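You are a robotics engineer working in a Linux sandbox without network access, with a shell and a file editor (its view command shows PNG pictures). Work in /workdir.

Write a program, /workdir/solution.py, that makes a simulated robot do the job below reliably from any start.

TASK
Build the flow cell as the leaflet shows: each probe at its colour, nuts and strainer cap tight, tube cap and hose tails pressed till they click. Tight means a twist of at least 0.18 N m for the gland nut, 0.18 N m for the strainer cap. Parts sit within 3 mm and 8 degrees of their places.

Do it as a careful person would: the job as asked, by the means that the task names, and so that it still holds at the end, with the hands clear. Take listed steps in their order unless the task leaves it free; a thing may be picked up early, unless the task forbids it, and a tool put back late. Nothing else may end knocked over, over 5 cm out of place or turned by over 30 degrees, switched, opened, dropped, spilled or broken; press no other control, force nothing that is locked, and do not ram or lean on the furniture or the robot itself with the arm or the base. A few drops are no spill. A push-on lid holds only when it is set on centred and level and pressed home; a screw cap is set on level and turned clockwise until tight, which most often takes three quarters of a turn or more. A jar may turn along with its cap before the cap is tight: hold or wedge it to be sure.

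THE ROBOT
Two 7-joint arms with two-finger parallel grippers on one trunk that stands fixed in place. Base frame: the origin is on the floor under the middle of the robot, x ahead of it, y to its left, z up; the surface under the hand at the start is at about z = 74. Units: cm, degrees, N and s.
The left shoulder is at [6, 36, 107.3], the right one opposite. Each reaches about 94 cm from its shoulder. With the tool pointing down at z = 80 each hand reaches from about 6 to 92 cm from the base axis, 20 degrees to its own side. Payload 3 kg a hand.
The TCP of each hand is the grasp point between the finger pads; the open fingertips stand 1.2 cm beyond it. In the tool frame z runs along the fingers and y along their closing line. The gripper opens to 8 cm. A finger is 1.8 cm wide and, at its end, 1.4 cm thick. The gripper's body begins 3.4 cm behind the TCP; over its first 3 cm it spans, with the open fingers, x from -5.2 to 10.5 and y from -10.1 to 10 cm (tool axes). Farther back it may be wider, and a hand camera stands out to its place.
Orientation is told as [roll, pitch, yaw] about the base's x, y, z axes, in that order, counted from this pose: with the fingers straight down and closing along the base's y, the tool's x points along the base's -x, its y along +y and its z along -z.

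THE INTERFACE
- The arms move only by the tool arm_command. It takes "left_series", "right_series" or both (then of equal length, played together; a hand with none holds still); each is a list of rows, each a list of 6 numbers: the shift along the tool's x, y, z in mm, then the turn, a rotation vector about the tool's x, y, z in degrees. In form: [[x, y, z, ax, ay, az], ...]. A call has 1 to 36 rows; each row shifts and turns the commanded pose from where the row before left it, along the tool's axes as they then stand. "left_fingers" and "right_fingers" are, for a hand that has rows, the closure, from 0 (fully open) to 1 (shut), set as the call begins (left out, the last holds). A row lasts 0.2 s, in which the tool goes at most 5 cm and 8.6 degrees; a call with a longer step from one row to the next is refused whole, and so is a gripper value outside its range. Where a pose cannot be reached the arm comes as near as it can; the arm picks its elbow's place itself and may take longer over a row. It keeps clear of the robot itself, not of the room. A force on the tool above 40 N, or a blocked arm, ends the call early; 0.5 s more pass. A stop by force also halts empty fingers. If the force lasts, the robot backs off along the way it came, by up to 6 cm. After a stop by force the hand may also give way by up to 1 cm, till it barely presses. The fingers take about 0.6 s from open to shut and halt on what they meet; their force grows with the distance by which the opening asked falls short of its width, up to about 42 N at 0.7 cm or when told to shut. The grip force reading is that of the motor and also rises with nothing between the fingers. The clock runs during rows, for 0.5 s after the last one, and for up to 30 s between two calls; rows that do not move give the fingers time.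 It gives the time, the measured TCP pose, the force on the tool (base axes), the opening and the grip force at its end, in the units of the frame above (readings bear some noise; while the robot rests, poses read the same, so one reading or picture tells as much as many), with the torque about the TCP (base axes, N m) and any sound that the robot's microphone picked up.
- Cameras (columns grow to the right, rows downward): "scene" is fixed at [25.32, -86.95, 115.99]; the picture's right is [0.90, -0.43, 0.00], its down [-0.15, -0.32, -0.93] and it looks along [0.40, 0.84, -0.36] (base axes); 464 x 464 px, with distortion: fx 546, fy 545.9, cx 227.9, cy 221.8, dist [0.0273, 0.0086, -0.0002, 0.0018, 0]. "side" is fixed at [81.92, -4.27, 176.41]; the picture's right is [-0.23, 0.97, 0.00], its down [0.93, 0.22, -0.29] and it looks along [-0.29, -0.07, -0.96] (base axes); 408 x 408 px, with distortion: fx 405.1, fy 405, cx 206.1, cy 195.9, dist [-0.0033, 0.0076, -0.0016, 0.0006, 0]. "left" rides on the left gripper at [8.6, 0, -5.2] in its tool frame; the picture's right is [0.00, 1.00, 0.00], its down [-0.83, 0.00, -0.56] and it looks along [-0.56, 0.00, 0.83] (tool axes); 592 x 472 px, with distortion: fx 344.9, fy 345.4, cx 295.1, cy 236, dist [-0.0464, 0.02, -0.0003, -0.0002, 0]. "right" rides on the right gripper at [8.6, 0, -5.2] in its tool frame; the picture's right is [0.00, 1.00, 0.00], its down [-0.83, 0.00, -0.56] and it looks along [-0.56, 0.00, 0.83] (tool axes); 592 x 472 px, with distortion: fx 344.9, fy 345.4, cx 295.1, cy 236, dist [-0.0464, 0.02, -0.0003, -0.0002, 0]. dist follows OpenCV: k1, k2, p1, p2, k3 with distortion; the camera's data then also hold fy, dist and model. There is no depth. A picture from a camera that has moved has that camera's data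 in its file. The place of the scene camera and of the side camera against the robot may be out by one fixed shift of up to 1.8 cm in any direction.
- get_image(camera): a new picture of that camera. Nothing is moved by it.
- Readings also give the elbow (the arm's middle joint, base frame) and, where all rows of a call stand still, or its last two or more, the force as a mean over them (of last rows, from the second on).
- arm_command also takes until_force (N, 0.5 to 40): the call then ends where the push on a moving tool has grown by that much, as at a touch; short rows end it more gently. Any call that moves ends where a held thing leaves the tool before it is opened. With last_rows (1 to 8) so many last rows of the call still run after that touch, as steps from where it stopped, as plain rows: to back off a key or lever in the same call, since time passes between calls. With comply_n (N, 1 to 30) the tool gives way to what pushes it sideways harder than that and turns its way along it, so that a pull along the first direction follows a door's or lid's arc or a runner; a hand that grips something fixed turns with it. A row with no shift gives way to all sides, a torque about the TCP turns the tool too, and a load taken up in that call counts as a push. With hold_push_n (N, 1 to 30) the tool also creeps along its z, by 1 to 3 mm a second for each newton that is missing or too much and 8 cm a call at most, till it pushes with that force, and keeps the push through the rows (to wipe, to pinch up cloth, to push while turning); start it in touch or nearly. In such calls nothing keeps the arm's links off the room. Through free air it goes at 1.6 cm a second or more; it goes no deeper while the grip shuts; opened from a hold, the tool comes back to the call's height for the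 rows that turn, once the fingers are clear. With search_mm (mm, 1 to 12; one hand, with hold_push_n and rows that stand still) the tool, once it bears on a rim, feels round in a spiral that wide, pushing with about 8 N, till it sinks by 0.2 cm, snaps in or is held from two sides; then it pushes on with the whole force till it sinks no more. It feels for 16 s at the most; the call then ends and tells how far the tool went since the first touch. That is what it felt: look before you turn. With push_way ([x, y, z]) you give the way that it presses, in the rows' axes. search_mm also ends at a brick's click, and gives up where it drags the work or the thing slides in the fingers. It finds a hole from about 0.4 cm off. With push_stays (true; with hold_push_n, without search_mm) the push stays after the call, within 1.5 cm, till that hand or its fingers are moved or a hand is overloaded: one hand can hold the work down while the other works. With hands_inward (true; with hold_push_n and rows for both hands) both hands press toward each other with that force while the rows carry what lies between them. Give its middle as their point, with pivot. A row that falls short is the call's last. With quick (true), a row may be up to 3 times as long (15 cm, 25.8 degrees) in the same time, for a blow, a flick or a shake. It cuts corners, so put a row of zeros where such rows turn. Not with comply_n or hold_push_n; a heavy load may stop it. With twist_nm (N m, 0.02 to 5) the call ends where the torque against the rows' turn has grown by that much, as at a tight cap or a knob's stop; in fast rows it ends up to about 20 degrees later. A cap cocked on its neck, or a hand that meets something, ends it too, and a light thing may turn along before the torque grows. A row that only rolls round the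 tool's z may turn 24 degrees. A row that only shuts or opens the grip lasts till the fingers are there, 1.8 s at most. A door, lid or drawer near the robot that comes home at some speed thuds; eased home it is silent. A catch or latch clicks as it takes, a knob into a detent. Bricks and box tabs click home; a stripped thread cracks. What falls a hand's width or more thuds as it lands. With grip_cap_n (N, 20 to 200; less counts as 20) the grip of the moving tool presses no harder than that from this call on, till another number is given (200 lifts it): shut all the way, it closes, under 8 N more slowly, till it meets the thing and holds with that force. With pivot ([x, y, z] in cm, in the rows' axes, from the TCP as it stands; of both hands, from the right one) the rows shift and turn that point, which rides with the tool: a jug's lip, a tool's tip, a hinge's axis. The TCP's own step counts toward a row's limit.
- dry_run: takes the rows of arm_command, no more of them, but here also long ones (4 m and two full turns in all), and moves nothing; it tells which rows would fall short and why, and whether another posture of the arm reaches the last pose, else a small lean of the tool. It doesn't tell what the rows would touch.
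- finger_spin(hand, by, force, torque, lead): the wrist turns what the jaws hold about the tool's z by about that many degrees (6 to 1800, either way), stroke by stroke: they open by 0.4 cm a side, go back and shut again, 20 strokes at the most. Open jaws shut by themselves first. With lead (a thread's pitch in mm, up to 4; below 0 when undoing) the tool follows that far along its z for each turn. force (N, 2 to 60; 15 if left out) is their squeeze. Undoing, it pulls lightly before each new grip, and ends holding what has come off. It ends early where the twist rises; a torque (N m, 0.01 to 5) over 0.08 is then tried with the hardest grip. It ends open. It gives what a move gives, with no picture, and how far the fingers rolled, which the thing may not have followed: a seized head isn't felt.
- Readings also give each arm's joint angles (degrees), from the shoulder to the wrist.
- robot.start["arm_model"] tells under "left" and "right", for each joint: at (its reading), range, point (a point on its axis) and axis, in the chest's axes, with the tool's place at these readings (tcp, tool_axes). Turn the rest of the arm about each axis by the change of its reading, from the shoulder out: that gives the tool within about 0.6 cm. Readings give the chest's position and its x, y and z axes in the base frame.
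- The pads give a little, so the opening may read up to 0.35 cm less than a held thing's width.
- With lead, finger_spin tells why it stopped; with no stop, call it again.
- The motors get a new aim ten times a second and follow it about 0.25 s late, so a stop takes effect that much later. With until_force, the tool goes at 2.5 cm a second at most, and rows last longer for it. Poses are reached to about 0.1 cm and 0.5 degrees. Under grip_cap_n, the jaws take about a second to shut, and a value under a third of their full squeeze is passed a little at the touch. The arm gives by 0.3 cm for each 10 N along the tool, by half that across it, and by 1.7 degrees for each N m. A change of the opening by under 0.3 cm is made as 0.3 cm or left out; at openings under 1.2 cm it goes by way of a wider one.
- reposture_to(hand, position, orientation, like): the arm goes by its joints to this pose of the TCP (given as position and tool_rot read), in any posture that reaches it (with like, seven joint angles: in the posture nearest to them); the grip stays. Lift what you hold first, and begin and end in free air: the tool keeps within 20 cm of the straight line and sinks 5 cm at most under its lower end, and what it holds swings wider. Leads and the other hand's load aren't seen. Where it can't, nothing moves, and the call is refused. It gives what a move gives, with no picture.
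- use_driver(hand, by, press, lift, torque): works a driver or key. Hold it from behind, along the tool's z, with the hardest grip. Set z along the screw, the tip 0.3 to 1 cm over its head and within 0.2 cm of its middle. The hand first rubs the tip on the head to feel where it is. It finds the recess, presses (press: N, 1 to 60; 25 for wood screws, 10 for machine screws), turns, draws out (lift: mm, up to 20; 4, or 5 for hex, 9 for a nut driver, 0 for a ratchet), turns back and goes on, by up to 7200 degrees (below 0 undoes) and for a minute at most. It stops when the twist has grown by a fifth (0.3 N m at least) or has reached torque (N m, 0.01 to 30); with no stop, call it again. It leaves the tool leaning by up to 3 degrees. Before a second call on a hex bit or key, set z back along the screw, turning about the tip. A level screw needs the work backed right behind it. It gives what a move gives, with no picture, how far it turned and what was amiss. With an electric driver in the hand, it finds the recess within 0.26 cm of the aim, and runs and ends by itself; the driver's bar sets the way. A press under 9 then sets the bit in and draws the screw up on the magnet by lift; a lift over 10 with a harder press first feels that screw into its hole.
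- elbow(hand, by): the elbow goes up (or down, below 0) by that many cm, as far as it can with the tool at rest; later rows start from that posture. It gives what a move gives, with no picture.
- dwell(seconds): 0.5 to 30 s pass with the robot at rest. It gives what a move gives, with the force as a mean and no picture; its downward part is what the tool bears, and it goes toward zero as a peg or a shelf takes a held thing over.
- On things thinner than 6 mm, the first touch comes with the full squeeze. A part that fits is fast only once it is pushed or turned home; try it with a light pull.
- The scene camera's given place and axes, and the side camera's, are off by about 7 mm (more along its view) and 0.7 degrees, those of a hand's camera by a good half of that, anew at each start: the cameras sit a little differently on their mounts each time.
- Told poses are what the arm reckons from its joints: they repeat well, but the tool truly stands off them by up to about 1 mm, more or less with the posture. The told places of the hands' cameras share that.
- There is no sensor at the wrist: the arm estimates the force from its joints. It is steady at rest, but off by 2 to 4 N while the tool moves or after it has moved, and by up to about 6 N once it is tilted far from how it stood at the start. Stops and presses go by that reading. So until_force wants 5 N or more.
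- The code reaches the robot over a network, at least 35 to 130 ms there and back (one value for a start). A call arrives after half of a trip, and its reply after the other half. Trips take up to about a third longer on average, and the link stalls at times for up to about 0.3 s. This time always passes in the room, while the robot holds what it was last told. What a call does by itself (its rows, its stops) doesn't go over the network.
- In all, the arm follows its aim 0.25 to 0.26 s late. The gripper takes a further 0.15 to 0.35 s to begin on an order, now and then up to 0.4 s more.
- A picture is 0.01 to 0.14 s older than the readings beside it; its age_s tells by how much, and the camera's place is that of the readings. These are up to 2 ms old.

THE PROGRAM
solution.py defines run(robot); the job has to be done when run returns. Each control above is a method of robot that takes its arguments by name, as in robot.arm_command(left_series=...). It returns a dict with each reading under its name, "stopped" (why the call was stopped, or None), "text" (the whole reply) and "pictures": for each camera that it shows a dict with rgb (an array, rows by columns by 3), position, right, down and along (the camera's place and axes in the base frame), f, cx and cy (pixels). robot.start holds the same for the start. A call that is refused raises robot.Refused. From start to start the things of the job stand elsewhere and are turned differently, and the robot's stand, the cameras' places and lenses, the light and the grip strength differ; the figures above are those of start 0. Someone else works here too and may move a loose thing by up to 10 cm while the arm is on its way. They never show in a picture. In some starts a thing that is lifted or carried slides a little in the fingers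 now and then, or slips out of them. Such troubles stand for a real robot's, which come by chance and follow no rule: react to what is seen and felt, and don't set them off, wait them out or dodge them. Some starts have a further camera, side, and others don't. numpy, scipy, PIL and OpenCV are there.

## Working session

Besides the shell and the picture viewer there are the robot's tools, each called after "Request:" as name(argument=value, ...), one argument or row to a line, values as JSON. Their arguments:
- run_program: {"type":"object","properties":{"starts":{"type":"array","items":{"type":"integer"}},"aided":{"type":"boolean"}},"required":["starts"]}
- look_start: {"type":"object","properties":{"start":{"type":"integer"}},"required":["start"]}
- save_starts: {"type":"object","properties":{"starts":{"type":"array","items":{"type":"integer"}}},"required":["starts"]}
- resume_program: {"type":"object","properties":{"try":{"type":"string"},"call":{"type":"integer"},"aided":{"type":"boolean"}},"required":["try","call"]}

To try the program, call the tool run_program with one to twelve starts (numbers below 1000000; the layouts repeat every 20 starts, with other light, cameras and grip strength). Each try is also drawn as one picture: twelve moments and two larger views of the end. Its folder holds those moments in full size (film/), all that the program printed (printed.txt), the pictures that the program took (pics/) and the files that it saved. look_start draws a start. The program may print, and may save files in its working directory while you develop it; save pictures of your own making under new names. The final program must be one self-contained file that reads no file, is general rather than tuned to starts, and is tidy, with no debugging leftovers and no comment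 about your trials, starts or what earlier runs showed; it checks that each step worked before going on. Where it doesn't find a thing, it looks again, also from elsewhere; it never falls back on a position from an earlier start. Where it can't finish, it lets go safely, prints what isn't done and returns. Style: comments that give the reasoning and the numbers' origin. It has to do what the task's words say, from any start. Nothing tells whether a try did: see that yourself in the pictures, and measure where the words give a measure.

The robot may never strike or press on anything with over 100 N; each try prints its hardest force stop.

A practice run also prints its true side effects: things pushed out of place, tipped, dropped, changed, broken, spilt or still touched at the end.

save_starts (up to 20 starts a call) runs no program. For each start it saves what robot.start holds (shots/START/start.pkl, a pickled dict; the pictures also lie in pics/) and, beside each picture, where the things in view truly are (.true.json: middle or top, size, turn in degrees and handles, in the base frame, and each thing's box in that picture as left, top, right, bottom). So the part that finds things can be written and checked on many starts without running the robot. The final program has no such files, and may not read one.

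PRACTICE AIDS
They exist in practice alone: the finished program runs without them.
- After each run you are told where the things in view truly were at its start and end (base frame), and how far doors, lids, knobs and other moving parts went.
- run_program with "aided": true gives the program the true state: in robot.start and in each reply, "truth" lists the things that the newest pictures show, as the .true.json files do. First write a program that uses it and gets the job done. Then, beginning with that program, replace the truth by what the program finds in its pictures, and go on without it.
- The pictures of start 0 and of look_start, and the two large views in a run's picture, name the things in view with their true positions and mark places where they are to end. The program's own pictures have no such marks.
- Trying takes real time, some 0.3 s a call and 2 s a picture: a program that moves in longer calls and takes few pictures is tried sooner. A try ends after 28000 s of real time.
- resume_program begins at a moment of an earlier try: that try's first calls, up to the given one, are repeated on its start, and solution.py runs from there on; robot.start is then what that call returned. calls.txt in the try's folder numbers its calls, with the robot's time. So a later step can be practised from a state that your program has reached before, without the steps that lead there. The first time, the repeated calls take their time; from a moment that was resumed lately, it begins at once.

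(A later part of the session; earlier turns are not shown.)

```bash
cd /workdir && cat src/45_close.py src/50_map.py src/60_arm.py
```

```text
def relocate(views, part):
    """A loose part measured from close by, or None if it is no longer there like that."""
    shifts = grid(spaced(-1.2, 1.2, 0.1), spaced(-1.2, 1.2, 0.1), [0])
    tried = []
    for heading in (0, -10, 10, -20, 20) if part.lying else (0,):
        turned = part.carried(frame(part.middle, turn(Z, heading)) @ frame(-part.middle))
        scores = sweep(views, part.outline, turned.pose, shifts, 0.08)
        tried.append((scores.max(), turned.carried(frame(shifts[scores.argmax()]))))
    part = max(tried, key=lambda pair: pair[0])[1]
    leeway = (0.3, 0.3, 0.12, 4, 4) if part.lying else (0.3, 0.3, 0.05, 1, 1)
    part = refit(views, part, leeway, (6, 4, 3, 2))
    return part if plausible(views, part) else None


def refit_held(view, held):
    """A part measured in the fingers, in the tool frame.

    The pads leave it free only to slide and to swing in their own plane. A slide along the
    line of sight hardly shows in one picture, so it is taken to slide the way it hangs.
    """
    pivot = held.at(np.clip((0.5 * Z - held.at(0)) @ held.axis, 0, held.kind.length))
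    down = -view.tool[2, :3]
    # The pads shade the part's sides, so a strip of 0.25 beside each is left out.
    view = copy(view)
    view.gap -= 0.5
    view.set_mount(view.mount)

    def slid(v):
        return frame(pivot + v[0] * down + v[1] * np.cross(Y, down) + v[2] * Y, turn(Y, v[3])) @ frame(-pivot) @ held.pose

    def outline(eye):
        # Against the bench the white cap may be the darker of the two.
        return [("either" if held.kind is LID else mark, *edge) for mark, *edge in held.outline(eye)]

    def fitted(slide, swing):
        leeway = (0.3, 0.02, 0.02, 1) if held.kind.stubby else (0.3, 0.03 + 0.1 * abs(held.axis[0]), 0.02, 3)
        fit = fit_pose([view], outline, lambda v: view.tool @ slid(v), (slide, 0, 0, swing), leeway, (6, 4, 3, 2))
        return held.placed(slid(fit.values), fit)

    slides, swings = spaced(-0.8, 2.0, 0.05), spaced(-30, 30, 10 if held.kind.stubby else 3)
    scores = np.array([sweep([view], outline, view.tool @ slid((0, 0, 0, swing)), -slides[:, None] * Z, 0.06)
                       for swing in swings])
    swing, slide = np.unravel_index(scores.argmax(), scores.shape)
    # The plainer explanation stands unless the next one is clearly better.
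    best = fitted(0, 0)
    for other in (fitted(slides[scores[len(swings) // 2].argmax()], 0), fitted(slides[slide], swings[swing])):
        if other.fit.evidence > best.fit.evidence + 0.1 * best.fit.seen:
            best = other
    return best if best.fit.share > 0.35 else held


def find_in_port(views, part, depth):
    """A part at its place in a port, or up to depth above it; None if it is not there."""
    shifts = grid([0], [0], spaced(-0.2, depth, 0.1))
    scores = sweep(views, part.outline, part.pose, shifts, 0.08)
    fits = [refit(views, part.placed(raised(part.pose, rise)), (0.04, 0.04, 0.3, 1.5, 1.5), (6, 4, 3, 2))
            for rise in (0, shifts[scores.argmax(), 2])]
    return max((fit for fit in fits if plausible(views, fit)), key=lambda fit: fit.fit.evidence, default=None)


def refit_block(views, block, near):
    """The block fitted to its edges within 9 cm of a place on it, where the camera errs alike."""
    def outline(eye):
        (mark, points, normals), = block_outline(eye, 0.3)
        keep = np.linalg.norm(points - near, axis=1) < 9
        return [(mark, points[keep], normals[keep])]

    def pose_of(v):
        return block @ frame(near) @ flat(*v) @ frame(-np.array(near))

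    fit = fit_pose(views, outline, pose_of, np.zeros(3), (0.3, 0.3, 0.4), (10, 6, 4, 3, 2))
    return pose_of(fit.values), fit


# ------------------------------------------------------- what is on the bench

def corners(low, high):
    return grid(*zip(low, high)).astype(float)


def prism(pose, x, y, half_x, half_y, top, radius=0.0):
    """An obstacle: a rounded rectangle, solid from its top down.

    A hand that is clear of such shapes can always rise straight up and come straight down.
    """
    return (*moved(pose, (x, y, 0))[:2], *pose[:2, 0], half_x, half_y, radius, top)


def part_prisms(part):
    level, steep = norm(part.axis[:2]), abs(part.axis[2])
    prisms = []
    for low, high, radius, _ in part.kind.drums:
        pose = flat(*part.at((low + high) / 2)[:2], bearing(part.axis))
        half, top = level * (high - low) / 2, max(part.at(low)[2], part.at(high)[2]) + level * radius
        prisms.append(prism(pose, 0, 0, half, 0, top, radius) if steep > 0.7
                      else prism(pose, 0, 0, half + steep * radius, radius, top))
    return prisms


def distances(points, prisms):
    """How far each point lies beside each prism."""
    x, y, cos, sin, half_x, half_y, radius, _ = prisms.T
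    x, y = points[:, :1] - x, points[:, 1:2] - y
    return np.maximum(np.hypot(np.maximum(abs(x * cos + y * sin) - half_x, 0),
                               np.maximum(abs(y * cos - x * sin) - half_y, 0)) - radius, 0)


def room(points, margins, prisms):
    """The least clearance of the points, in units of their margins (sideways, upward)."""
    middle = points.mean(0, keepdims=True)
    prisms = prisms[(distances(middle, prisms)[0] < np.linalg.norm((points - middle)[:, :2], axis=1).max() + 3)
                    & (prisms[:, -1] > points[:, 2].min() - 1.5)]
    above = np.maximum(points[:, 2:] - prisms[:, -1], 0)
    return float(np.hypot(distances(points, prisms) / margins[0], above / margins[1]).min(initial=3.0))


@dataclass
class Bench:
    block: np.ndarray = None
    leaflet: np.ndarray = None
    trays: dict = field(default_factory=dict)
    loose: list = field(default_factory=list)
    fitted: list = field(default_factory=list)

    @staticmethod
    def covers(point):
        return 36 < point[0] < 92 and abs(point[1]) < 72

    def floor_at(self, point):
        """The height of whatever a part would rest on here."""
        x, y, _ = moved(inverse(self.block), point)
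        if abs(x) < PLATE[0] and abs(y) < PLATE[1]:
            return BAR[1][2] if BAR[0][1] < y < BAR[1][1] else PLATE[2]
        on_tray = any((abs(moved(inverse(tray), point)[:2]) < TRAY[:2]).all() for tray in self.trays.values())
        return TRAY_FLOOR if on_tray else TABLE

    def open_area(self, view, on_block=False):
        """Where a picture can show a loose part: the leaflet and the labels have parts' colours."""
        area = view.free.copy()
        behind = LEAFLET[[1, 3]] * (1, 1, 0) + TABLE * Z
        view.paint(area, moved(self.leaflet, np.vstack([LEAFLET, behind])), 0)
        if not on_block:
            view.paint(area, moved(self.block, corners((*-PLATE[:2], TABLE), PLATE)), 0)
            view.paint(area, moved(self.block, corners(BAR[0], (*BAR[1][:2], 79.8))), 0)
        for part in self.fitted:
            view.paint(area, part.skin(None, 0.2), 0)
        return area

    def move_block(self, pose):
        self.fitted = [part.carried(pose @ inverse(self.block)) for part in self.fitted]
        self.block = pose

    def forget(self, part):
        same = [other for other in self.loose if other.kind is part.kind]
        self.loose.remove(min(same, key=lambda other: norm(other.middle - part.middle)))

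    def obstacles(self):
        prisms = [prism(np.eye(4), 0, 0, 200, 200, TABLE)]
        if self.block is not None:
            prisms += [prism(self.block, 0, 0, *PLATE), prism(self.block, 0, 1, 14.1, 2.4, BAR[1][2])]
            prisms += [prism(self.block, x, y, 0, 0, top, outer) for (x, y, top), _, outer in PORTS.values()]
        if self.leaflet is not None:
            # A stair of ten steps covers the slope; a ledge holds the leaflet's foot.
            for up in np.arange(10)[:, None] / 10 * LEAFLET_UP:
                prisms.append(prism(self.leaflet, up[0] + 8, 0, 8, LEAFLET_HALF + 0.5,
                                    LEAFLET[0, 2] + up[2] + LEAFLET_UP[2] / 10))
            prisms.append(prism(self.leaflet, 0, 0, 1.5, LEAFLET_HALF + 0.5, TABLE + 1))
        for side, tray in self.trays.items():
            prisms.append(prism(tray, 0, 0, *TRAY[:2], TRAY_FLOOR))
            for k in (1, -1):
                prisms += [prism(tray, k * (TRAY[0] - 0.15), 0, 0.15, *TRAY[1:]),
                           prism(tray, 0, k * (TRAY[1] - 0.15), TRAY[0], 0.15, TRAY[2])]
            prisms += [prism(tray, x, y, 0, 0, top, outer) for x, y, top, _, outer in HOLDERS[side]]
        for part in self.loose + self.fitted:
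            prisms += part_prisms(part)
        return np.float32(prisms)


# ------------------------------------------------------------ hands and arms

CARRY = 87.3          # whatever travels stays above this: the finished cell is 86 high
GIVE = 0.015          # cm by which the arm yields sideways to a newton


@lru_cache(4096)
def tool_axes(yaw, lean):
    """The fingers always close along a level line. A positive lean raises the camera's side."""
    return turn(Z, yaw) @ turn(Y, lean) @ FINGERS_DOWN


def yaw_and_lean(tool):
    return np.degrees([np.arctan2(-tool[0, 1], tool[1, 1]), np.arctan2(tool[2, 0], -tool[2, 2])])


def overhang(lean):
    """How far the lowest corner of a finger (1.2 long, 1.8 wide) is below the TCP."""
    return 1.2 * np.cos(np.radians(lean)) + 0.9 * abs(np.sin(np.radians(lean)))


def shell(low, high, step):
    """Points on the faces of a box."""
    points = grid(*(spaced(a, b, step) for a, b in zip(low, high)))
    return points[((points == low) | (points == high)).any(1)]


def hand_body():
    """The hand without its fingers, in the tool frame; the housing thickens toward the wrist."""
    housing = shell((-2.1, -10.2, -10), (2.1, 10.2, -3.4), 1.05)
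    housing[:, 0] *= 1 + 0.08 * (-3.4 - housing[:, 2])
    wrist = [ring(z * Z, 4.6, 1, 1.5)[0] for z in spaced(-26, -10, 2)]
    return np.vstack([housing, *wrist,
                      shell((-5.2, -1.6, -8), (-2.7, 1.6, -4), 0.8),        # box opposite the camera
                      shell((7.5, -1.7, -8), (10.9, 1.7, -4.6), 0.85),      # camera
                      shell((2.5, -1.2, -9.5), (7.5, 1.2, -7.3), 1.2)])     # its strut


HAND_BODY = hand_body()
WRIST_BALL = 6.5 * unit(shell((-1, -1, -1), (1, 1, 1), 0.4))


@lru_cache(64)
def finger_points(gap):
    """A finger is 1.45 thick at its tip and 3 at its root."""
    finger = shell((-0.9, 0, -3.3), (0.9, 1.45, 1.2), 0.45)
    finger[:, 1] = gap / 2 + finger[:, 1] * (1 + 0.24 * (1.2 - finger[:, 2]))
    return np.vstack([finger, finger * (1, -1, 1)])


def contact(held):
    """The width of a held part between the pads, and the length along which they touch it."""
    heights = np.arange(0.025, held.kind.length, 0.05)
    x, _, z = (held.at(0) + heights[:, None] * held.axis).T
    heights = heights[(abs(x) < 0.9) & (z > -0.65) & (z < 1.2)]
    radii = np.array([max(radius for low, high, radius, _ in held.kind.drums if low <= height <= high)
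                      for height in heights] + [0])
    return 2 * radii.max(), 0.05 * np.sum(radii[:-1] == radii.max())


def viewpoint(point, distance, yaw, lean):
    """The tool pose that has a point at this distance, a little above the picture's middle."""
    axes = tool_axes(yaw, lean)
    return frame(point - axes @ moved(TOLD_MOUNT, distance * unit((0, -0.1, 1))), axes)


class Arm:
    """One arm: its readings, its motions and its camera."""

    def __init__(self, robot, name, readings):
        self.robot, self.name, self.side, self.readings = robot, name, SIDE[name], readings
        self.shoulder = np.array([6, 36 * self.side, 107.3])
        self.home = frame((54, 54 * self.side, 101), tool_axes(0, 0))
        self.home_joints = self.read("joint angles")
        self.mount = TOLD_MOUNT
        self.offset = np.zeros(3)    # makes both arms agree on where the block is
        self.bias = np.zeros(3)      # of the position reading against the camera's exact place
        self.aim = self.pose         # the commanded pose, to which all rows are added
        self.held = None             # the part in the fingers, in the tool frame
        self.held_gap = 0.0
        self.heard = ""

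    def read(self, what):
        return np.array(self.readings[f"{self.name}_{what}"], float)

    @property
    def pose(self):
        axes = Rotation.from_euler("xyz", self.read("tool_rot"), degrees=True).as_matrix() @ FINGERS_DOWN
        return frame(self.read("position") - self.bias + self.offset, axes)

    @property
    def gap(self):
        return float(self.read("finger_gap"))

    @property
    def parked(self):
        return norm((self.aim - self.home)[:3, 3]) < 2

    def posture(self, tool):
        """With the elbow up: the wrist centre, its distance from the shoulder, its roll and its bend.

        From arm_model: upper arm 32.7, forearm 39.3; the wrist centre lies 20.7 behind the TCP
        and 8.8 to the side of the tool's axis from which the forearm comes.
        """
        pointing = tool[:3, 2]
        hub = wrist = tool[:3, 3] - 20.7 * pointing
        for _ in range(3):
            span = norm(wrist - self.shoulder)
            line = (wrist - self.shoulder) / span
            droop = np.arccos(min(1, (39.3 ** 2 + span ** 2 - 32.7 ** 2) / (2 * 39.3 * span)))
            forearm = np.cos(droop) * line - np.sin(droop) * unit(Z - line[2] * line)
            out = unit(forearm - (forearm @ pointing) * pointing)
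            wrist = hub - 8.8 * out
        roll = np.degrees(np.arctan2(-out @ tool[:3, 1], -out @ tool[:3, 0]))
        bend = angle_between(forearm, pointing) * np.sign(out[:2] @ line[:2])
        return wrist, norm(wrist - self.shoulder), wrapped(self.side * roll + 45) - 45, bend

    def strain(self, tool):
        """What a pose costs the arm; infinite if it, or the way down to it, is out of reach.

        The arm is straight at 72; joint 7 rolls from -209 to 119; a nearly straight wrist
        makes the joints whirl; and the other hand waits beyond y = 30.
        """
        cost = 0.0
        for pose in (tool, raised(tool, max(0, 95 - tool[2, 3]))):
            _, span, roll, bend = self.posture(pose)
            if span > 70.7 or bend < 14 or not -195 < roll < 105 or self.side * pose[1, 3] < -30:
                return np.inf
            cost += max(0, span - 66) / 8 + max(0, 30 - bend) / 24 + abs(roll + 20) / 400
        return cost + 0.5 * self.parked

    def unwrapped_yaw(self, tool):
        """The tool's yaw counted so that going from one to another keeps joint 7 in its range."""
        yaw = yaw_and_lean(tool)[0]
        about = bearing(tool[:3, 3] - self.shoulder) + self.side * self.posture(tool)[2]
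        return about + wrapped(yaw - about)

    def send(self, rows, gap=None, **options):
        """Plays rows; returns why they were stopped, if they were."""
        if gap is not None:
            options[f"{self.name}_fingers"] = float(np.clip(1 - gap / 8, 0, 1))
        for first in range(0, len(rows), 36):
            series = np.array(rows[first:first + 36], float).tolist()
            reply = self.robot.arm_command(**{f"{self.name}_series": series}, **options)
            self.readings.update(reply)
            self.heard += str(reply.get("heard", ""))
            stopped = reply["stopped"] or ("out of reach" if "out of reach" in reply["text"] else None)
            if stopped:
                self.aim = self.pose
                break
        if self.held and self.gap < self.held_gap - 0.45:
            name, self.held = self.held.kind.name, None
            raise Failed(f"the {name} slipped out of the {self.name} hand", near=self.aim[:3, 3])
        return stopped

    def follow(self, poses, step=4.6, still=0, **options):
        rows = []
        for pose in poses:
            shift = pose[:3, 3] - self.aim[:3, 3]
            spin = Rotation.from_matrix(self.aim[:3, :3].T @ pose[:3, :3]).as_rotvec(degrees=True)
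            count = int(max(norm(shift) / step, norm(spin) / 8.5)) + 1
            rows += [[*(10 * shift / count @ self.aim[:3, :3] @ turn(spin, k / count)), *spin / count]
                     for k in range(count)]
            self.aim = pose
        return self.send(rows + [[0] * 6] * still, **options)

    def go(self, *poses, **options):
        """A move through free air."""
        stopped = self.follow(poses, **options)
        if stopped == "out of reach":
            stopped = self.follow(poses[-1:], **options)
        if stopped:
            self.follow([], still=2)     # time for emptied fingers to shut, so that a slip shows
            raise Failed(f"the {self.name} hand was stopped on its way ({stopped})", near=self.aim[:3, 3])

    def lifted(self, tool, prisms):
        """The pose raised until the hand and its load are above all things and clear of the leaflet."""
        points = [HAND_BODY, finger_points(2.0)] + ([self.held.skin()] if self.held else [])
        points = moved(tool, np.vstack(points))
        rise = max(0, CARRY - points[:, 2].min())
        while room(points + rise * Z, (1.5, 1.0), prisms) < 1:
            rise += 1
        return raised(tool, rise)

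    def travel(self, goal, prisms, **options):
        """Straight up, over, and straight down; a goal close by is approached directly."""
        ends = [(*self.lifted(pose, prisms)[:3, 3], self.unwrapped_yaw(pose), yaw_and_lean(pose)[1])
                for pose in (self.aim, goal)]
        change = np.subtract(*ends)
        if norm(goal[:2, 3] - self.aim[:2, 3]) > 2 or norm(change[3:]) > 12:
            count = int(max(norm(change[:3]) / 4.2, norm(change[3:]) / 8.3)) + 2
            way = [self.lifted(frame(point[:3], tool_axes(*point[3:])), prisms)
                   for point in np.linspace(*ends, count)]
            if way[0][2, 3] > self.aim[2, 3] + 0.3:
                self.go(way[0])
            if way[-1][2, 3] < goal[2, 3] + 0.3:
                return self.go(*way[1:-1], goal, **options)
            self.go(*way[1:], gap=options.get("gap"))
        return self.go(goal, **options)


    def park(self, prisms):
        if self.parked:
            return
        self.travel(self.home, prisms)
        # Leaning poses can leave the elbow far round; from there the reach would not be as reckoned.
        joints = self.read("joint angles")
        if abs(joints[0]) > 100 or abs(joints[2]) > 70:
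            self.readings.update(self.robot.reposture_to(
                hand=self.name, position=self.home[:3, 3].tolist(), orientation=[0, 0, 0],
                like=self.home_joints.tolist()))
            self.aim = self.pose

    def look(self):
        """A picture. Its camera's place has no noise, so it also tells where the tool really is."""
        picture = self.robot.get_image(camera=self.name)["pictures"][self.name]
        view = View(picture, self.mount, self.gap, self.offset)
        self.bias = self.bias + 0.3 * (self.pose - view.tool)[:3, 3]
        self.aim = view.tool
        return view

    def grip(self, held):
        """Shuts the fingers; the opening tells whether the part is between them."""
        width = contact(held)[0]
        self.follow([], still=1, gap=0, grip_cap_n=20 if held.kind in DELICATE else 200)
        if self.gap > width + 0.2:
            self.follow([], still=3)
        # The pads give by up to 0.35.
        if not width - 0.35 < self.gap < width + 0.2:
            message = f"the fingers shut to {self.gap:.1f} cm, but the {held.kind.name} is {width:.1f} wide"
            self.release(max(width, self.gap) + 0.7)
            raise Failed(message, near=self.aim[:3, 3])
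        self.held, self.held_gap = held, self.gap

    def release(self, gap):
        self.held = None
        self.follow([], still=1, gap=gap)

    def lower(self, goal, step, force=8):
        """A guarded move; returns how far short of the goal a touch ended it."""
        self.follow([goal], step, until_force=force)
        return norm((self.aim - goal)[:3, 3])

    def feel_in(self):
        """Lets a part that bears on a rim feel its way into the opening."""
        self.follow([], still=3, hold_push_n=10, search_mm=3, push_way=(-self.aim[2, :3]).tolist())
        self.aim = self.pose

    def press(self):
        """Pushes down, some 4 N more at each step, until it clicks or nears the 40 N limit.

        The arm bends outward under the load. That would jam the part, so each step also
        gives way to the sideways force.
        """
        unloaded = self.read("ft_force")
        for _ in range(16):
            force = self.read("ft_force") - unloaded
            if self.clicked or force[2] > 33:
                break
            if self.follow([shifted(self.aim, GIVE * force * (1, 1, 0) - 0.2 * Z)], still=1):
                break
        self.follow([self.pose], still=1)

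    @property
    def clicked(self):
        return "snap" in self.heard or "click" in self.heard

    def roll(self, degrees, step=24, lead=0.0, **options):
        """Rolls the tool, clockwise if positive, and advances it by lead for each turn."""
        count = int(abs(degrees) / step) + 1
        advance = lead * degrees / 360
        self.aim = self.aim @ frame(advance * Z, turn(Z, degrees))
        return self.send([[0, 0, 10 * advance / count, 0, 0, degrees / count]] * count, **options)
```

```bash
cd /workdir && cat src/70_plan.py dev/prog.py dev/t18.py dev/two.sh
```

```text
# ---------------------------------------------------------------- planning

@dataclass(eq=False)
class Seat:
    """Where a part belongs. The heights are those of its foot."""
    kind: Kind
    port: object
    entry: float              # it meets the opening
    let_go: float             # it rests by itself
    home: float               # it is tight or has clicked
    sunk: float = -1.0        # so much of it is then hidden
    mate: "Seat" = None       # the part that it goes on or into
    finish: str = ""
    visited: bool = False     # a part was lowered here, and nobody has looked since
    filled: bool = False
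    done: bool = False
    part: Part = None

    def __str__(self):
        port = f"probe port {self.port + 1}" if isinstance(self.port, int) else f"the {self.port} port"
        return f"the {self.kind.name} at {port}"

    def place(self, bench, height):
        return np.append(moved(bench.block, PORTS[self.port][0])[:2], height)

    def expected(self, bench):
        return Part(self.kind, frame(self.place(bench, self.home)), sunk=self.sunk)


def leaflet_steps(colours):
    """The seats in the leaflet's order; colours are those of the three probe ports' labels."""
    seals = [Seat(SEAL, port, 79.8, 79.1, 79.1, 0.75) for port in range(3)]
    probes = [Seat(PROBES[colours[seal.port]], seal.port, 80.7, 76.45, 76.45, 4.25, seal) for seal in seals]
    probes.sort(key=lambda seat: KINDS.index(seat.kind))
    # A nut is let go 0.3 above its thread: any lower, and the palm would meet the probe.
    nuts = [Seat(NUT, probe.port, 85.35, 79.6, 78.9, mate=probe, finish="turn") for probe in probes]
    screen = Seat(SCREEN, "strainer", 79.6, 75.8, 75.8, 3.85)
    tube = Seat(TUBE, "sight", 78.78, 75.8, 75.8, 3.05)
    return [*seals, *probes, *nuts,
            screen, Seat(CAP, "strainer", 81.2, 78.93, 78.45, mate=screen, finish="turn"),
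            tube, Seat(FLOAT, "sight", 85.4, 84.75, 78.4, mate=tube),
            Seat(LID, "sight", 85.4, 84.7, 84.45, mate=tube, finish="click"),
            *(Seat(TAIL, port, 77.2, 76.15, 76.0, 1.2, finish="click") for port in ("in", "out"))]


@dataclass
class Move:
    """A pose in which a hand takes a part or lets it go; the cost includes what has to follow."""
    cost: float = np.inf
    arm: Arm = None
    tool: np.ndarray = None
    gap: float = 0.0          # how wide the fingers stand open there
    held: Part = None
    part: Part = None


# A plain grasp in free space costs about 1; each further step makes a mishap likelier.
HANDOVER, PUT_STANDING, PUT_LYING, PUT_INVERTED = 7, 7, 20, 30
YAWS = tuple(range(-180, 180, 15))
LEANS = (0, -12, 12, -24, 24)
# Low over the bench the camera (at -27) or the box opposite it (at 48) comes down to the fingertips.
LOW_LEANS = (-27, 48)
MEETING = np.array([56, 0, 99])     # where the hands meet; their cameras then clear the cell


def cheapest(*moves):
    return min(moves, key=lambda move: move.cost, default=Move())


def crowding(clearance):
    return clearance ** -2 if clearance > 0.35 else np.inf


def best_pose(arm, tools, width, prisms, bound=np.inf, asides=(0,)):
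    """The cheapest of these poses for fingers that open round something of this width."""
    best = Move(bound)
    for cost, tool in sorted(((arm.strain(tool), tool) for tool in tools), key=lambda pair: pair[0]):
        if cost + 0.5 >= best.cost:
            break
        body = np.vstack([moved(tool, HAND_BODY), arm.posture(tool)[0] + WRIST_BALL])
        cost += crowding(room(body, (0.9, 0.35), prisms))
        # Something tall between the camera and the fingers spoils the pictures.
        sight = np.linspace(moved(tool, 1.2 * Z), moved(tool, TOLD_MOUNT[:3, 3]), 10)[3:] + 1.5 * Z
        cost += 1.5 * max(0, 1 - room(sight, (0.8, 0.8), prisms))
        for aside, spare in [(aside, 1.2) for aside in asides] + [(0, 0.7)]:
            if cost + 0.25 < best.cost:
                pose, gap = tool @ frame(aside * Y), round(width + spare, 1) if width else 0.0
                total = cost + crowding(room(moved(pose, finger_points(gap)), (0.3, 0.03), prisms))
                best = cheapest(best, Move(total, arm, pose, gap))
    return best if best.arm else Move()


def hold(kind, angle, height, depth):
    """A part in the tool frame that is upright when the hand leans by this angle.

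    At this height on it, its axis crosses the tool's, depth beyond the TCP.
    """
    axis = turn(Y, -angle) @ -Z
    return Part(kind, along(depth * Z - height * axis, axis))


def top_hold(kind, angle, tips):
    """A hold from above, with the fingers' lowest corner at this height on the part."""
    return hold(kind, angle, tips + overhang(angle) - 0.5 * np.cos(np.radians(angle)), 0.5)


def hold_angle(held):
    return float(np.degrees(np.arctan2(held.axis[0], -held.axis[2])))


def hold_cost(held):
    touched = contact(held)[1]
    return 0.3 / touched ** 2 if touched > 0.34 else np.inf


def both_ways(part):
    return (part, part.reversed()) if part.kind.alike else (part,)


def carrying(held, height, point, yaw, lean):
    """The tool pose that brings this height on a held part to a point."""
    axes = tool_axes(yaw, lean)
    return frame(point - axes @ held.at(height), axes)


def grasps(part, floor):
    """The ways of taking a part: (cost, hold, yaws, lean). A lift keeps the tips off low things."""
    kind = part.kind
    for lift in (0, 0.35, 0.7):
        if part.upright:
            for lean in LEANS:
                yield 2 * lift + abs(lean) / 20, top_hold(kind, lean, kind.tips + lift), YAWS, lean
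        elif not part.lying:
            for lean in (0, -24, 24, LOW_LEANS[1]):
                yield 2 * lift, top_hold(kind, lean, 0.6 * kind.length + lift).reversed(), YAWS, lean
        else:
            # A stubby part taken aslant can be stood up again; any other is taken crosswise.
            ways = [(-90, kind.length - 1.7)] if kind.stubby else []
            ways += grid((-42, -52, 63, -90, 90), kind.length / 2 + spaced(0, 0.7, 0.35)).tolist() \
                if kind.stubby else grid((-90, -110, -66, 90, 70, 115), (kind.across, 1, kind.length - 1)).tolist()
            tilt = angle_between(part.axis, Z)
            for angle, height in ways:
                lean, centre = angle - np.sign(angle) * tilt, part.at(height)[2]
                tips = max(floor + 0.15, centre - 0.9) + lift
                held = hold(kind, angle, height, (tips + overhang(lean) - centre) / np.cos(np.radians(lean)))
                cost = 2 * lift + abs(lean) / 40 + (not kind.stubby and height != kind.across)
                yield cost, held, [bearing(part.axis) + 180 * (angle > 0)], lean


def rests(held):
    """The ways of putting a held part down: (cost, lean, its tilt when it has come to rest).

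    It may be let go tilted by 0.6 of the angle at which it would tip over the other way.
    """
    kind = held.kind
    tipping = np.degrees(np.arctan2(kind.drums[0][2], kind.length / 2))
    inverted = PUT_STANDING if kind.alike else PUT_INVERTED if kind.stubby else np.inf
    for tilt, cost in ((0, PUT_STANDING), (90, PUT_LYING), (-90, PUT_LYING), (180, inverted)):
        exact = wrapped(hold_angle(held) - tilt)
        lean = float(np.clip(exact, *LOW_LEANS))
        limit = min(30, 0.6 * (90 - tipping if tilt % 180 else tipping))
        lowest = (held.skin() @ tool_axes(0, lean)[2]).min()
        if cost < np.inf and abs(exact - lean) <= limit and lowest < -overhang(lean) - 0.08:
            yield cost + 2 * abs(exact - lean) / limit, lean, tilt


def meeting_pose(arm, spread):
    """The hands meet in a V of this angle, cameras outside; under 87 degrees they would touch."""
    return frame(MEETING, tool_axes(-90 * arm.side, -spread / 2))


class Planner:
    """Finds the next move for a seat's part, among the things as they are known now."""

    def __init__(self, arms, bench, seat):
        self.arms, self.bench, self.seat, self.prisms = arms, bench, seat, bench.obstacles()
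        self.onward_costs = {}

    def seating(self, arm, held, yaws=YAWS):
        """Into its seat; a part that is held too low is let go some way short of it."""
        seat, best = self.seat, Move()
        held = min(both_ways(held), key=lambda part: abs(hold_angle(part)))
        lean = hold_angle(held)
        for short in (0, 0.2, 0.4, 0.6) if abs(lean) < 32 else ():
            cost = 6 * short + abs(lean) / 20
            foot = seat.place(self.bench, seat.let_go + short * (seat.entry - seat.let_go))
            if cost + 0.5 < best.cost:
                tools = [carrying(held, 0, foot, yaw, lean) for yaw in yaws]
                move = best_pose(arm, tools, contact(held)[0], self.prisms, best.cost - cost)
                best = cheapest(best, replace(move, cost=move.cost + cost, held=held))
        return best

    def taking(self, giver, held):
        """Over to the other hand, which takes the part by its top, clear of the giver's fingers."""
        taker, = (arm for arm in self.arms if arm is not giver)
        best = Move()
        for part, angle in product(both_ways(held), LEANS):
            spread = (-hold_angle(part) - angle) % 360
            if not 87 <= spread <= 185:
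                continue
            giving, taking = meeting_pose(giver, spread), meeting_pose(taker, spread)
            for lift in spaced(0, 1, 0.125):
                new = top_hold(held.kind, angle, held.kind.tips + lift)
                tool = carrying(new, 0, moved(giving, part.at(0)), *yaw_and_lean(taking))
                fingers = moved(inverse(tool) @ giving, finger_points(2.0))
                if fingers[abs(fingers[:, 0]) < 1.3, 2].min(initial=9) > 1.2 + 0.3:
                    cost = HANDOVER + hold_cost(new)
                    if cost + 1 < best.cost:
                        cost += self.seating(taker, new).cost
                        best = cheapest(best, Move(cost, taker, tool, contact(new)[0] + 1.4, new, part))
                    break
        return best

    def onward_cost(self, arm, held):
        """The cost of going on from this hold, by whichever way."""
        key = arm, held.pose[:3, 2:].round(1).tobytes()
        if key not in self.onward_costs:
            cost = min([self.seating(arm, held).cost] + [rest[0] + 4 for rest in rests(held)])
            self.onward_costs[key] = min(cost, self.taking(arm, held).cost) if cost > HANDOVER else cost
        return self.onward_costs[key]

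    def fetching(self, parts, arms, yaws=None):
        """The best grasp of any of these parts."""
        best = Move()
        for part in (way for part in parts for way in (both_ways(part) if part.lying else [part])):
            prisms = np.vstack([self.prisms, np.float32(part_prisms(part))])
            ways = sorted(grasps(part, self.bench.floor_at(part.middle)), key=lambda way: way[0])
            for (cost, held, free_yaws, lean), arm in product(ways, arms):
                cost += hold_cost(held)
                if cost + 1.5 >= best.cost:
                    continue
                height = (0.5 * Z - held.at(0)) @ held.axis
                tools = [carrying(held, height, part.at(height), yaw, lean)
                         for yaw in (yaws if yaws and not part.lying else free_yaws)]
                move = best_pose(arm, tools, contact(held)[0], prisms, best.cost - cost - 1, (0, -0.35, 0.35))
                if move.arm:
                    cost += move.cost + self.onward_cost(arm, held)
                    best = cheapest(best, replace(move, cost=cost, held=held, part=part))
        return best

    def free_spots(self, count):
        """Places on the table or in a tray that are far from everything, and from each other."""
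        spots = grid(spaced(48, 72, 3), spaced(-45, 45, 3), [0])
        spots[:, 2] = [self.bench.floor_at(spot) for spot in spots]
        apart = np.where(self.prisms[:, -1] > spots[:, 2:] + 0.05, distances(spots, self.prisms), 10).min(1)
        scores = np.where((apart > 4) & (spots[:, 2] <= TRAY_FLOOR), np.minimum(apart, 10), -np.inf)
        return spots[peaks(scores - abs(spots[:, 1]) / 15, spots, count, 14)]

    def setting_down(self, arm, held):
        """Onto the bench, so that the next grasp of it is a good one."""
        kind, best = held.kind, Move()
        for (_, lean, tilt), spot in product(sorted(rests(held)), self.free_spots(5)):
            lowest = ((held.skin() - held.middle) @ tool_axes(0, lean)[2]).min()
            for yaws in np.split(np.array(YAWS), 4 if tilt % 180 else 1):
                tools = [carrying(held, kind.length / 2, spot - lowest * Z, yaw, lean) for yaw in yaws]
                move = best_pose(arm, tools, contact(held)[0], self.prisms, best.cost - 2)
                if move.arm:
                    axis = turn(Z, yaw_and_lean(move.tool)[0]) @ turn(Y, -tilt) @ Z
                    axis = Z if kind.alike and tilt == 180 else axis
                    middle = spot + (kind.radius if tilt % 180 else kind.length / 2) * Z
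                    part = Part(kind, along(middle - kind.length / 2 * axis, axis))
                    ahead = min(self.fetching([part], self.arms).cost, 2 * PUT_INVERTED)
                    best = cheapest(best, replace(move, cost=move.cost + ahead, held=held, part=part))
        return best

    def turning(self, height):
        """The arm and the range of yaws for the longest free stroke round the seat's axis."""
        place, best = self.seat.place(self.bench, height), (0, None, 0, 0)
        for arm in self.arms:
            tools = sorted((frame(place, tool_axes(yaw, 0)) for yaw in range(-180, 180, 10)), key=arm.unwrapped_yaw)
            costs = [best_pose(arm, [tool], 2 * self.seat.kind.radius - 0.1, self.prisms).cost for tool in tools]
            for free, run in groupby(range(len(tools)), key=lambda k: costs[k] < 9):
                run = list(run)
                low, high = arm.unwrapped_yaw(tools[run[0]]), arm.unwrapped_yaw(tools[run[-1]])
                worth = (high - low) / (4 + np.mean([costs[k] for k in run])) if free else 0
                best = max(best, (worth, arm, low, high), key=lambda entry: entry[0])
        return best[1:]

    def pressing(self):
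        """Shut fingertips on top of the seat's part; a leaning hand touches with their lower edge."""
        top = self.seat.place(self.bench, self.seat.part.at(self.seat.kind.length)[2] + 0.1)
        best = Move()
        for arm, lean in product(self.arms, LEANS):
            touch = np.array([-0.9 * np.sign(lean), 0, 1.2])
            tools = [frame(top - tool_axes(yaw, lean) @ touch, tool_axes(yaw, lean)) for yaw in YAWS]
            move = best_pose(arm, tools, 0, self.prisms, best.cost - abs(lean) / 8)
            best = cheapest(best, replace(move, cost=move.cost + abs(lean) / 8))
        return best

    def viewpoints(self, point, distance, count, leans):
        """An arm, and poses from which its camera sees a point from different sides."""
        def outlook(arm):
            tools = [viewpoint(point, distance, yaw, lean) for yaw in YAWS for lean in leans]
            costs = np.array([arm.strain(arm.lifted(tool, self.prisms)) for tool in tools])
            sides = np.array([tool[:3, 1] for tool in tools])
            picked = peaks(-costs, sides, count, 1.2)     # a chord of 1.2 is some 75 degrees
            return sum(costs[picked]) + 10 * (count - len(picked)), arm, [tools[k] for k in picked]

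        _, arm, tools = min(map(outlook, self.arms), key=lambda entry: entry[0])
        return arm, [arm.lifted(tool, self.prisms) for tool in sorted(tools, key=arm.unwrapped_yaw)]


"""loads src/*.py into one module P"""
import glob,types,sys,pickle,time,numpy as np,cv2
sys.path.insert(0,'/workdir/dev')
from mont import mont
src=''.join(open(f).read() for f in sorted(glob.glob('/workdir/src/*.py')))
import os; os.makedirs(f'/tmp/p{os.getpid()}',exist_ok=True); open(f'/tmp/p{os.getpid()}/P.py','w').write(src); sys.path.insert(0,f'/tmp/p{os.getpid()}'); sys.dont_write_bytecode=True
import P
from P import *
np.set_printoptions(precision=2,suppress=True,linewidth=190)
def load(f): return pickle.load(open(f,'rb'))
def start(s): return load(f'/workdir/data/{s}/start.pk')
def view(f,mount=TOLD_MOUNT):
    d=load(f); h='left' if 'left' in f.split('/')[-1] else 'right' if 'right' in f.split('/')[-1] else None
    if h is None: h=min(('left','right'),key=lambda h:norm(np.array(d['last'][h+'_position'])-d['pic']['position']))
    v=View(d['pic'],mount,d['last'][h+'_finger_gap']); v.truth=d.get('truth'); v.hand=h; return v
def draw(v,items,scale=1.5,gain=1.2,mask=True):
    im=np.clip(v.rgb[:,:,::-1]*gain,0,255).astype(np.uint8)
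    if mask: im[v.free==0]=im[v.free==0]//2+np.uint8([40,0,0])
    im=cv2.resize(im,None,fx=scale,fy=scale,interpolation=cv2.INTER_CUBIC)
    for outline,pose,*c in items:
        ic=v.to_camera@pose
        for mark,pts,n in traced(outline,ic):
            for p in v.lens(moved(ic,pts)):
                if abs(p).max()<5000: cv2.circle(im,tuple((((p+.5)*scale-.5)*16).astype(int)),14,c[0] if c else (0,255,0),-1,cv2.LINE_AA,4)
    return im
NAMES={'probe seal':SEAL,'acidity probe':PROBES['blue'],'oxygen probe':PROBES['yellow'],'conductivity probe':PROBES['red'],'gland nut':NUT,'strainer screen':SCREEN,'strainer cap':CAP,'sight tube':TUBE,'meter float':FLOAT,'tube cap':LID,'hose tail':TAIL}
WANT={'left':{SEAL:3,NUT:3,**{k:1 for k in PROBES.values()}},'right':{SCREEN:1,CAP:1,TUBE:1,FLOAT:1,LID:1,TAIL:2}}
def bench_of(s):
    cal=load('/workdir/dev/cal.pkl'); T={**load('/workdir/dev/trays20.pkl'),**load('/workdir/dev/trays30.pkl')}
    return Bench(flat(*cal[s,'left'][1][:3]),flat(*T[s,'leftL']),{h:flat(*T[s,h]) for h in SIDE})
def state(p): return 'U' if p.upright else 'L' if p.lying else 'I'
"""planner walk-through on the 20 layouts, no robot"""
from prog import *
PP={**load('dev/parts20.pkl'),**load('dev/parts30.pkl')}; K={k.name:k for k in KINDS}
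def desc(m): y,l=yaw_and_lean(m.tool); return f'{m.arm.name[0]}{y:.0f}/{l:.0f}'
for s in range(int(sys.argv[1]),int(sys.argv[2])):
    B=bench_of(s); B.loose=[Part(K[n],p) for n,p in PP[s]]; R=dict(start(s)); arms=[Arm(None,h,R) for h in SIDE]; t0=time.time(); out=[]; worst=0
    for seat in leaflet_steps(['blue','yellow','red']):
        line=seat.kind.name.split()[-1]+':'; arm=None
        for it in range(6):
            t=time.time(); pl=Planner(arms,B,seat); m=pl.fetching([p for p in B.loose if p.kind is seat.kind],arms); worst=max(worst,time.time()-t)
            if not m.arm: line+='NOGRASP'; break
            line+=f'{state(m.part)}({m.cost:.1f}){desc(m)}'; B.forget(m.part); pl=Planner(arms,B,seat); arm,held=m.arm,m.held
            for a in arms: a.aim=m.tool if a is arm else a.home
            mv=pl.seating(arm,held)
            if mv.cost>HANDOVER:
                tk=pl.taking(arm,held)
                if tk.cost<mv.cost: line+=f'>HO{hold_angle(tk.held):.0f}'; arm,held=tk.arm,tk.held; mv=pl.seating(arm,held)
            if mv.arm: line+=f'>({mv.cost:.1f}){desc(mv)}'; break
            t=time.time(); mv=pl.setting_down(arm,held); worst=max(worst,time.time()-t)
            if not mv.arm: line+='NODOWN'; break
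            line+=f'>down{mv.tool[:2,3].round()} '; B.loose.append(mv.part)
        seat.part=seat.expected(B); B.fitted.append(seat.part); pl=Planner(arms,B,seat)
        if seat.finish=='turn': a,lo,hi=pl.turning(82.15); line+=f' turn {a.name[0] if a else "NONE"}{hi-lo:.0f}'
        if seat.finish=='click': m2=pl.pressing(); line+=f' press '+(f'({m2.cost:.1f}){desc(m2)}' if m2.arm else 'NONE')
        if m.cost>4.5 or seat.finish or 'NO' in line: out.append(line)
    print(s-20,f'{time.time()-t0:.0f}s/{worst:.0f}',' | '.join(out),flush=True)
#!/bin/bash
export OMP_NUM_THREADS=1 OPENBLAS_NUM_THREADS=1
python3 $1 20 30 "${@:2}" > /tmp/a.txt 2>&1 & python3 $1 30 40 "${@:2}" > /tmp/b.txt 2>&1; wait; cat /tmp/a.txt /tmp/b.txt
```

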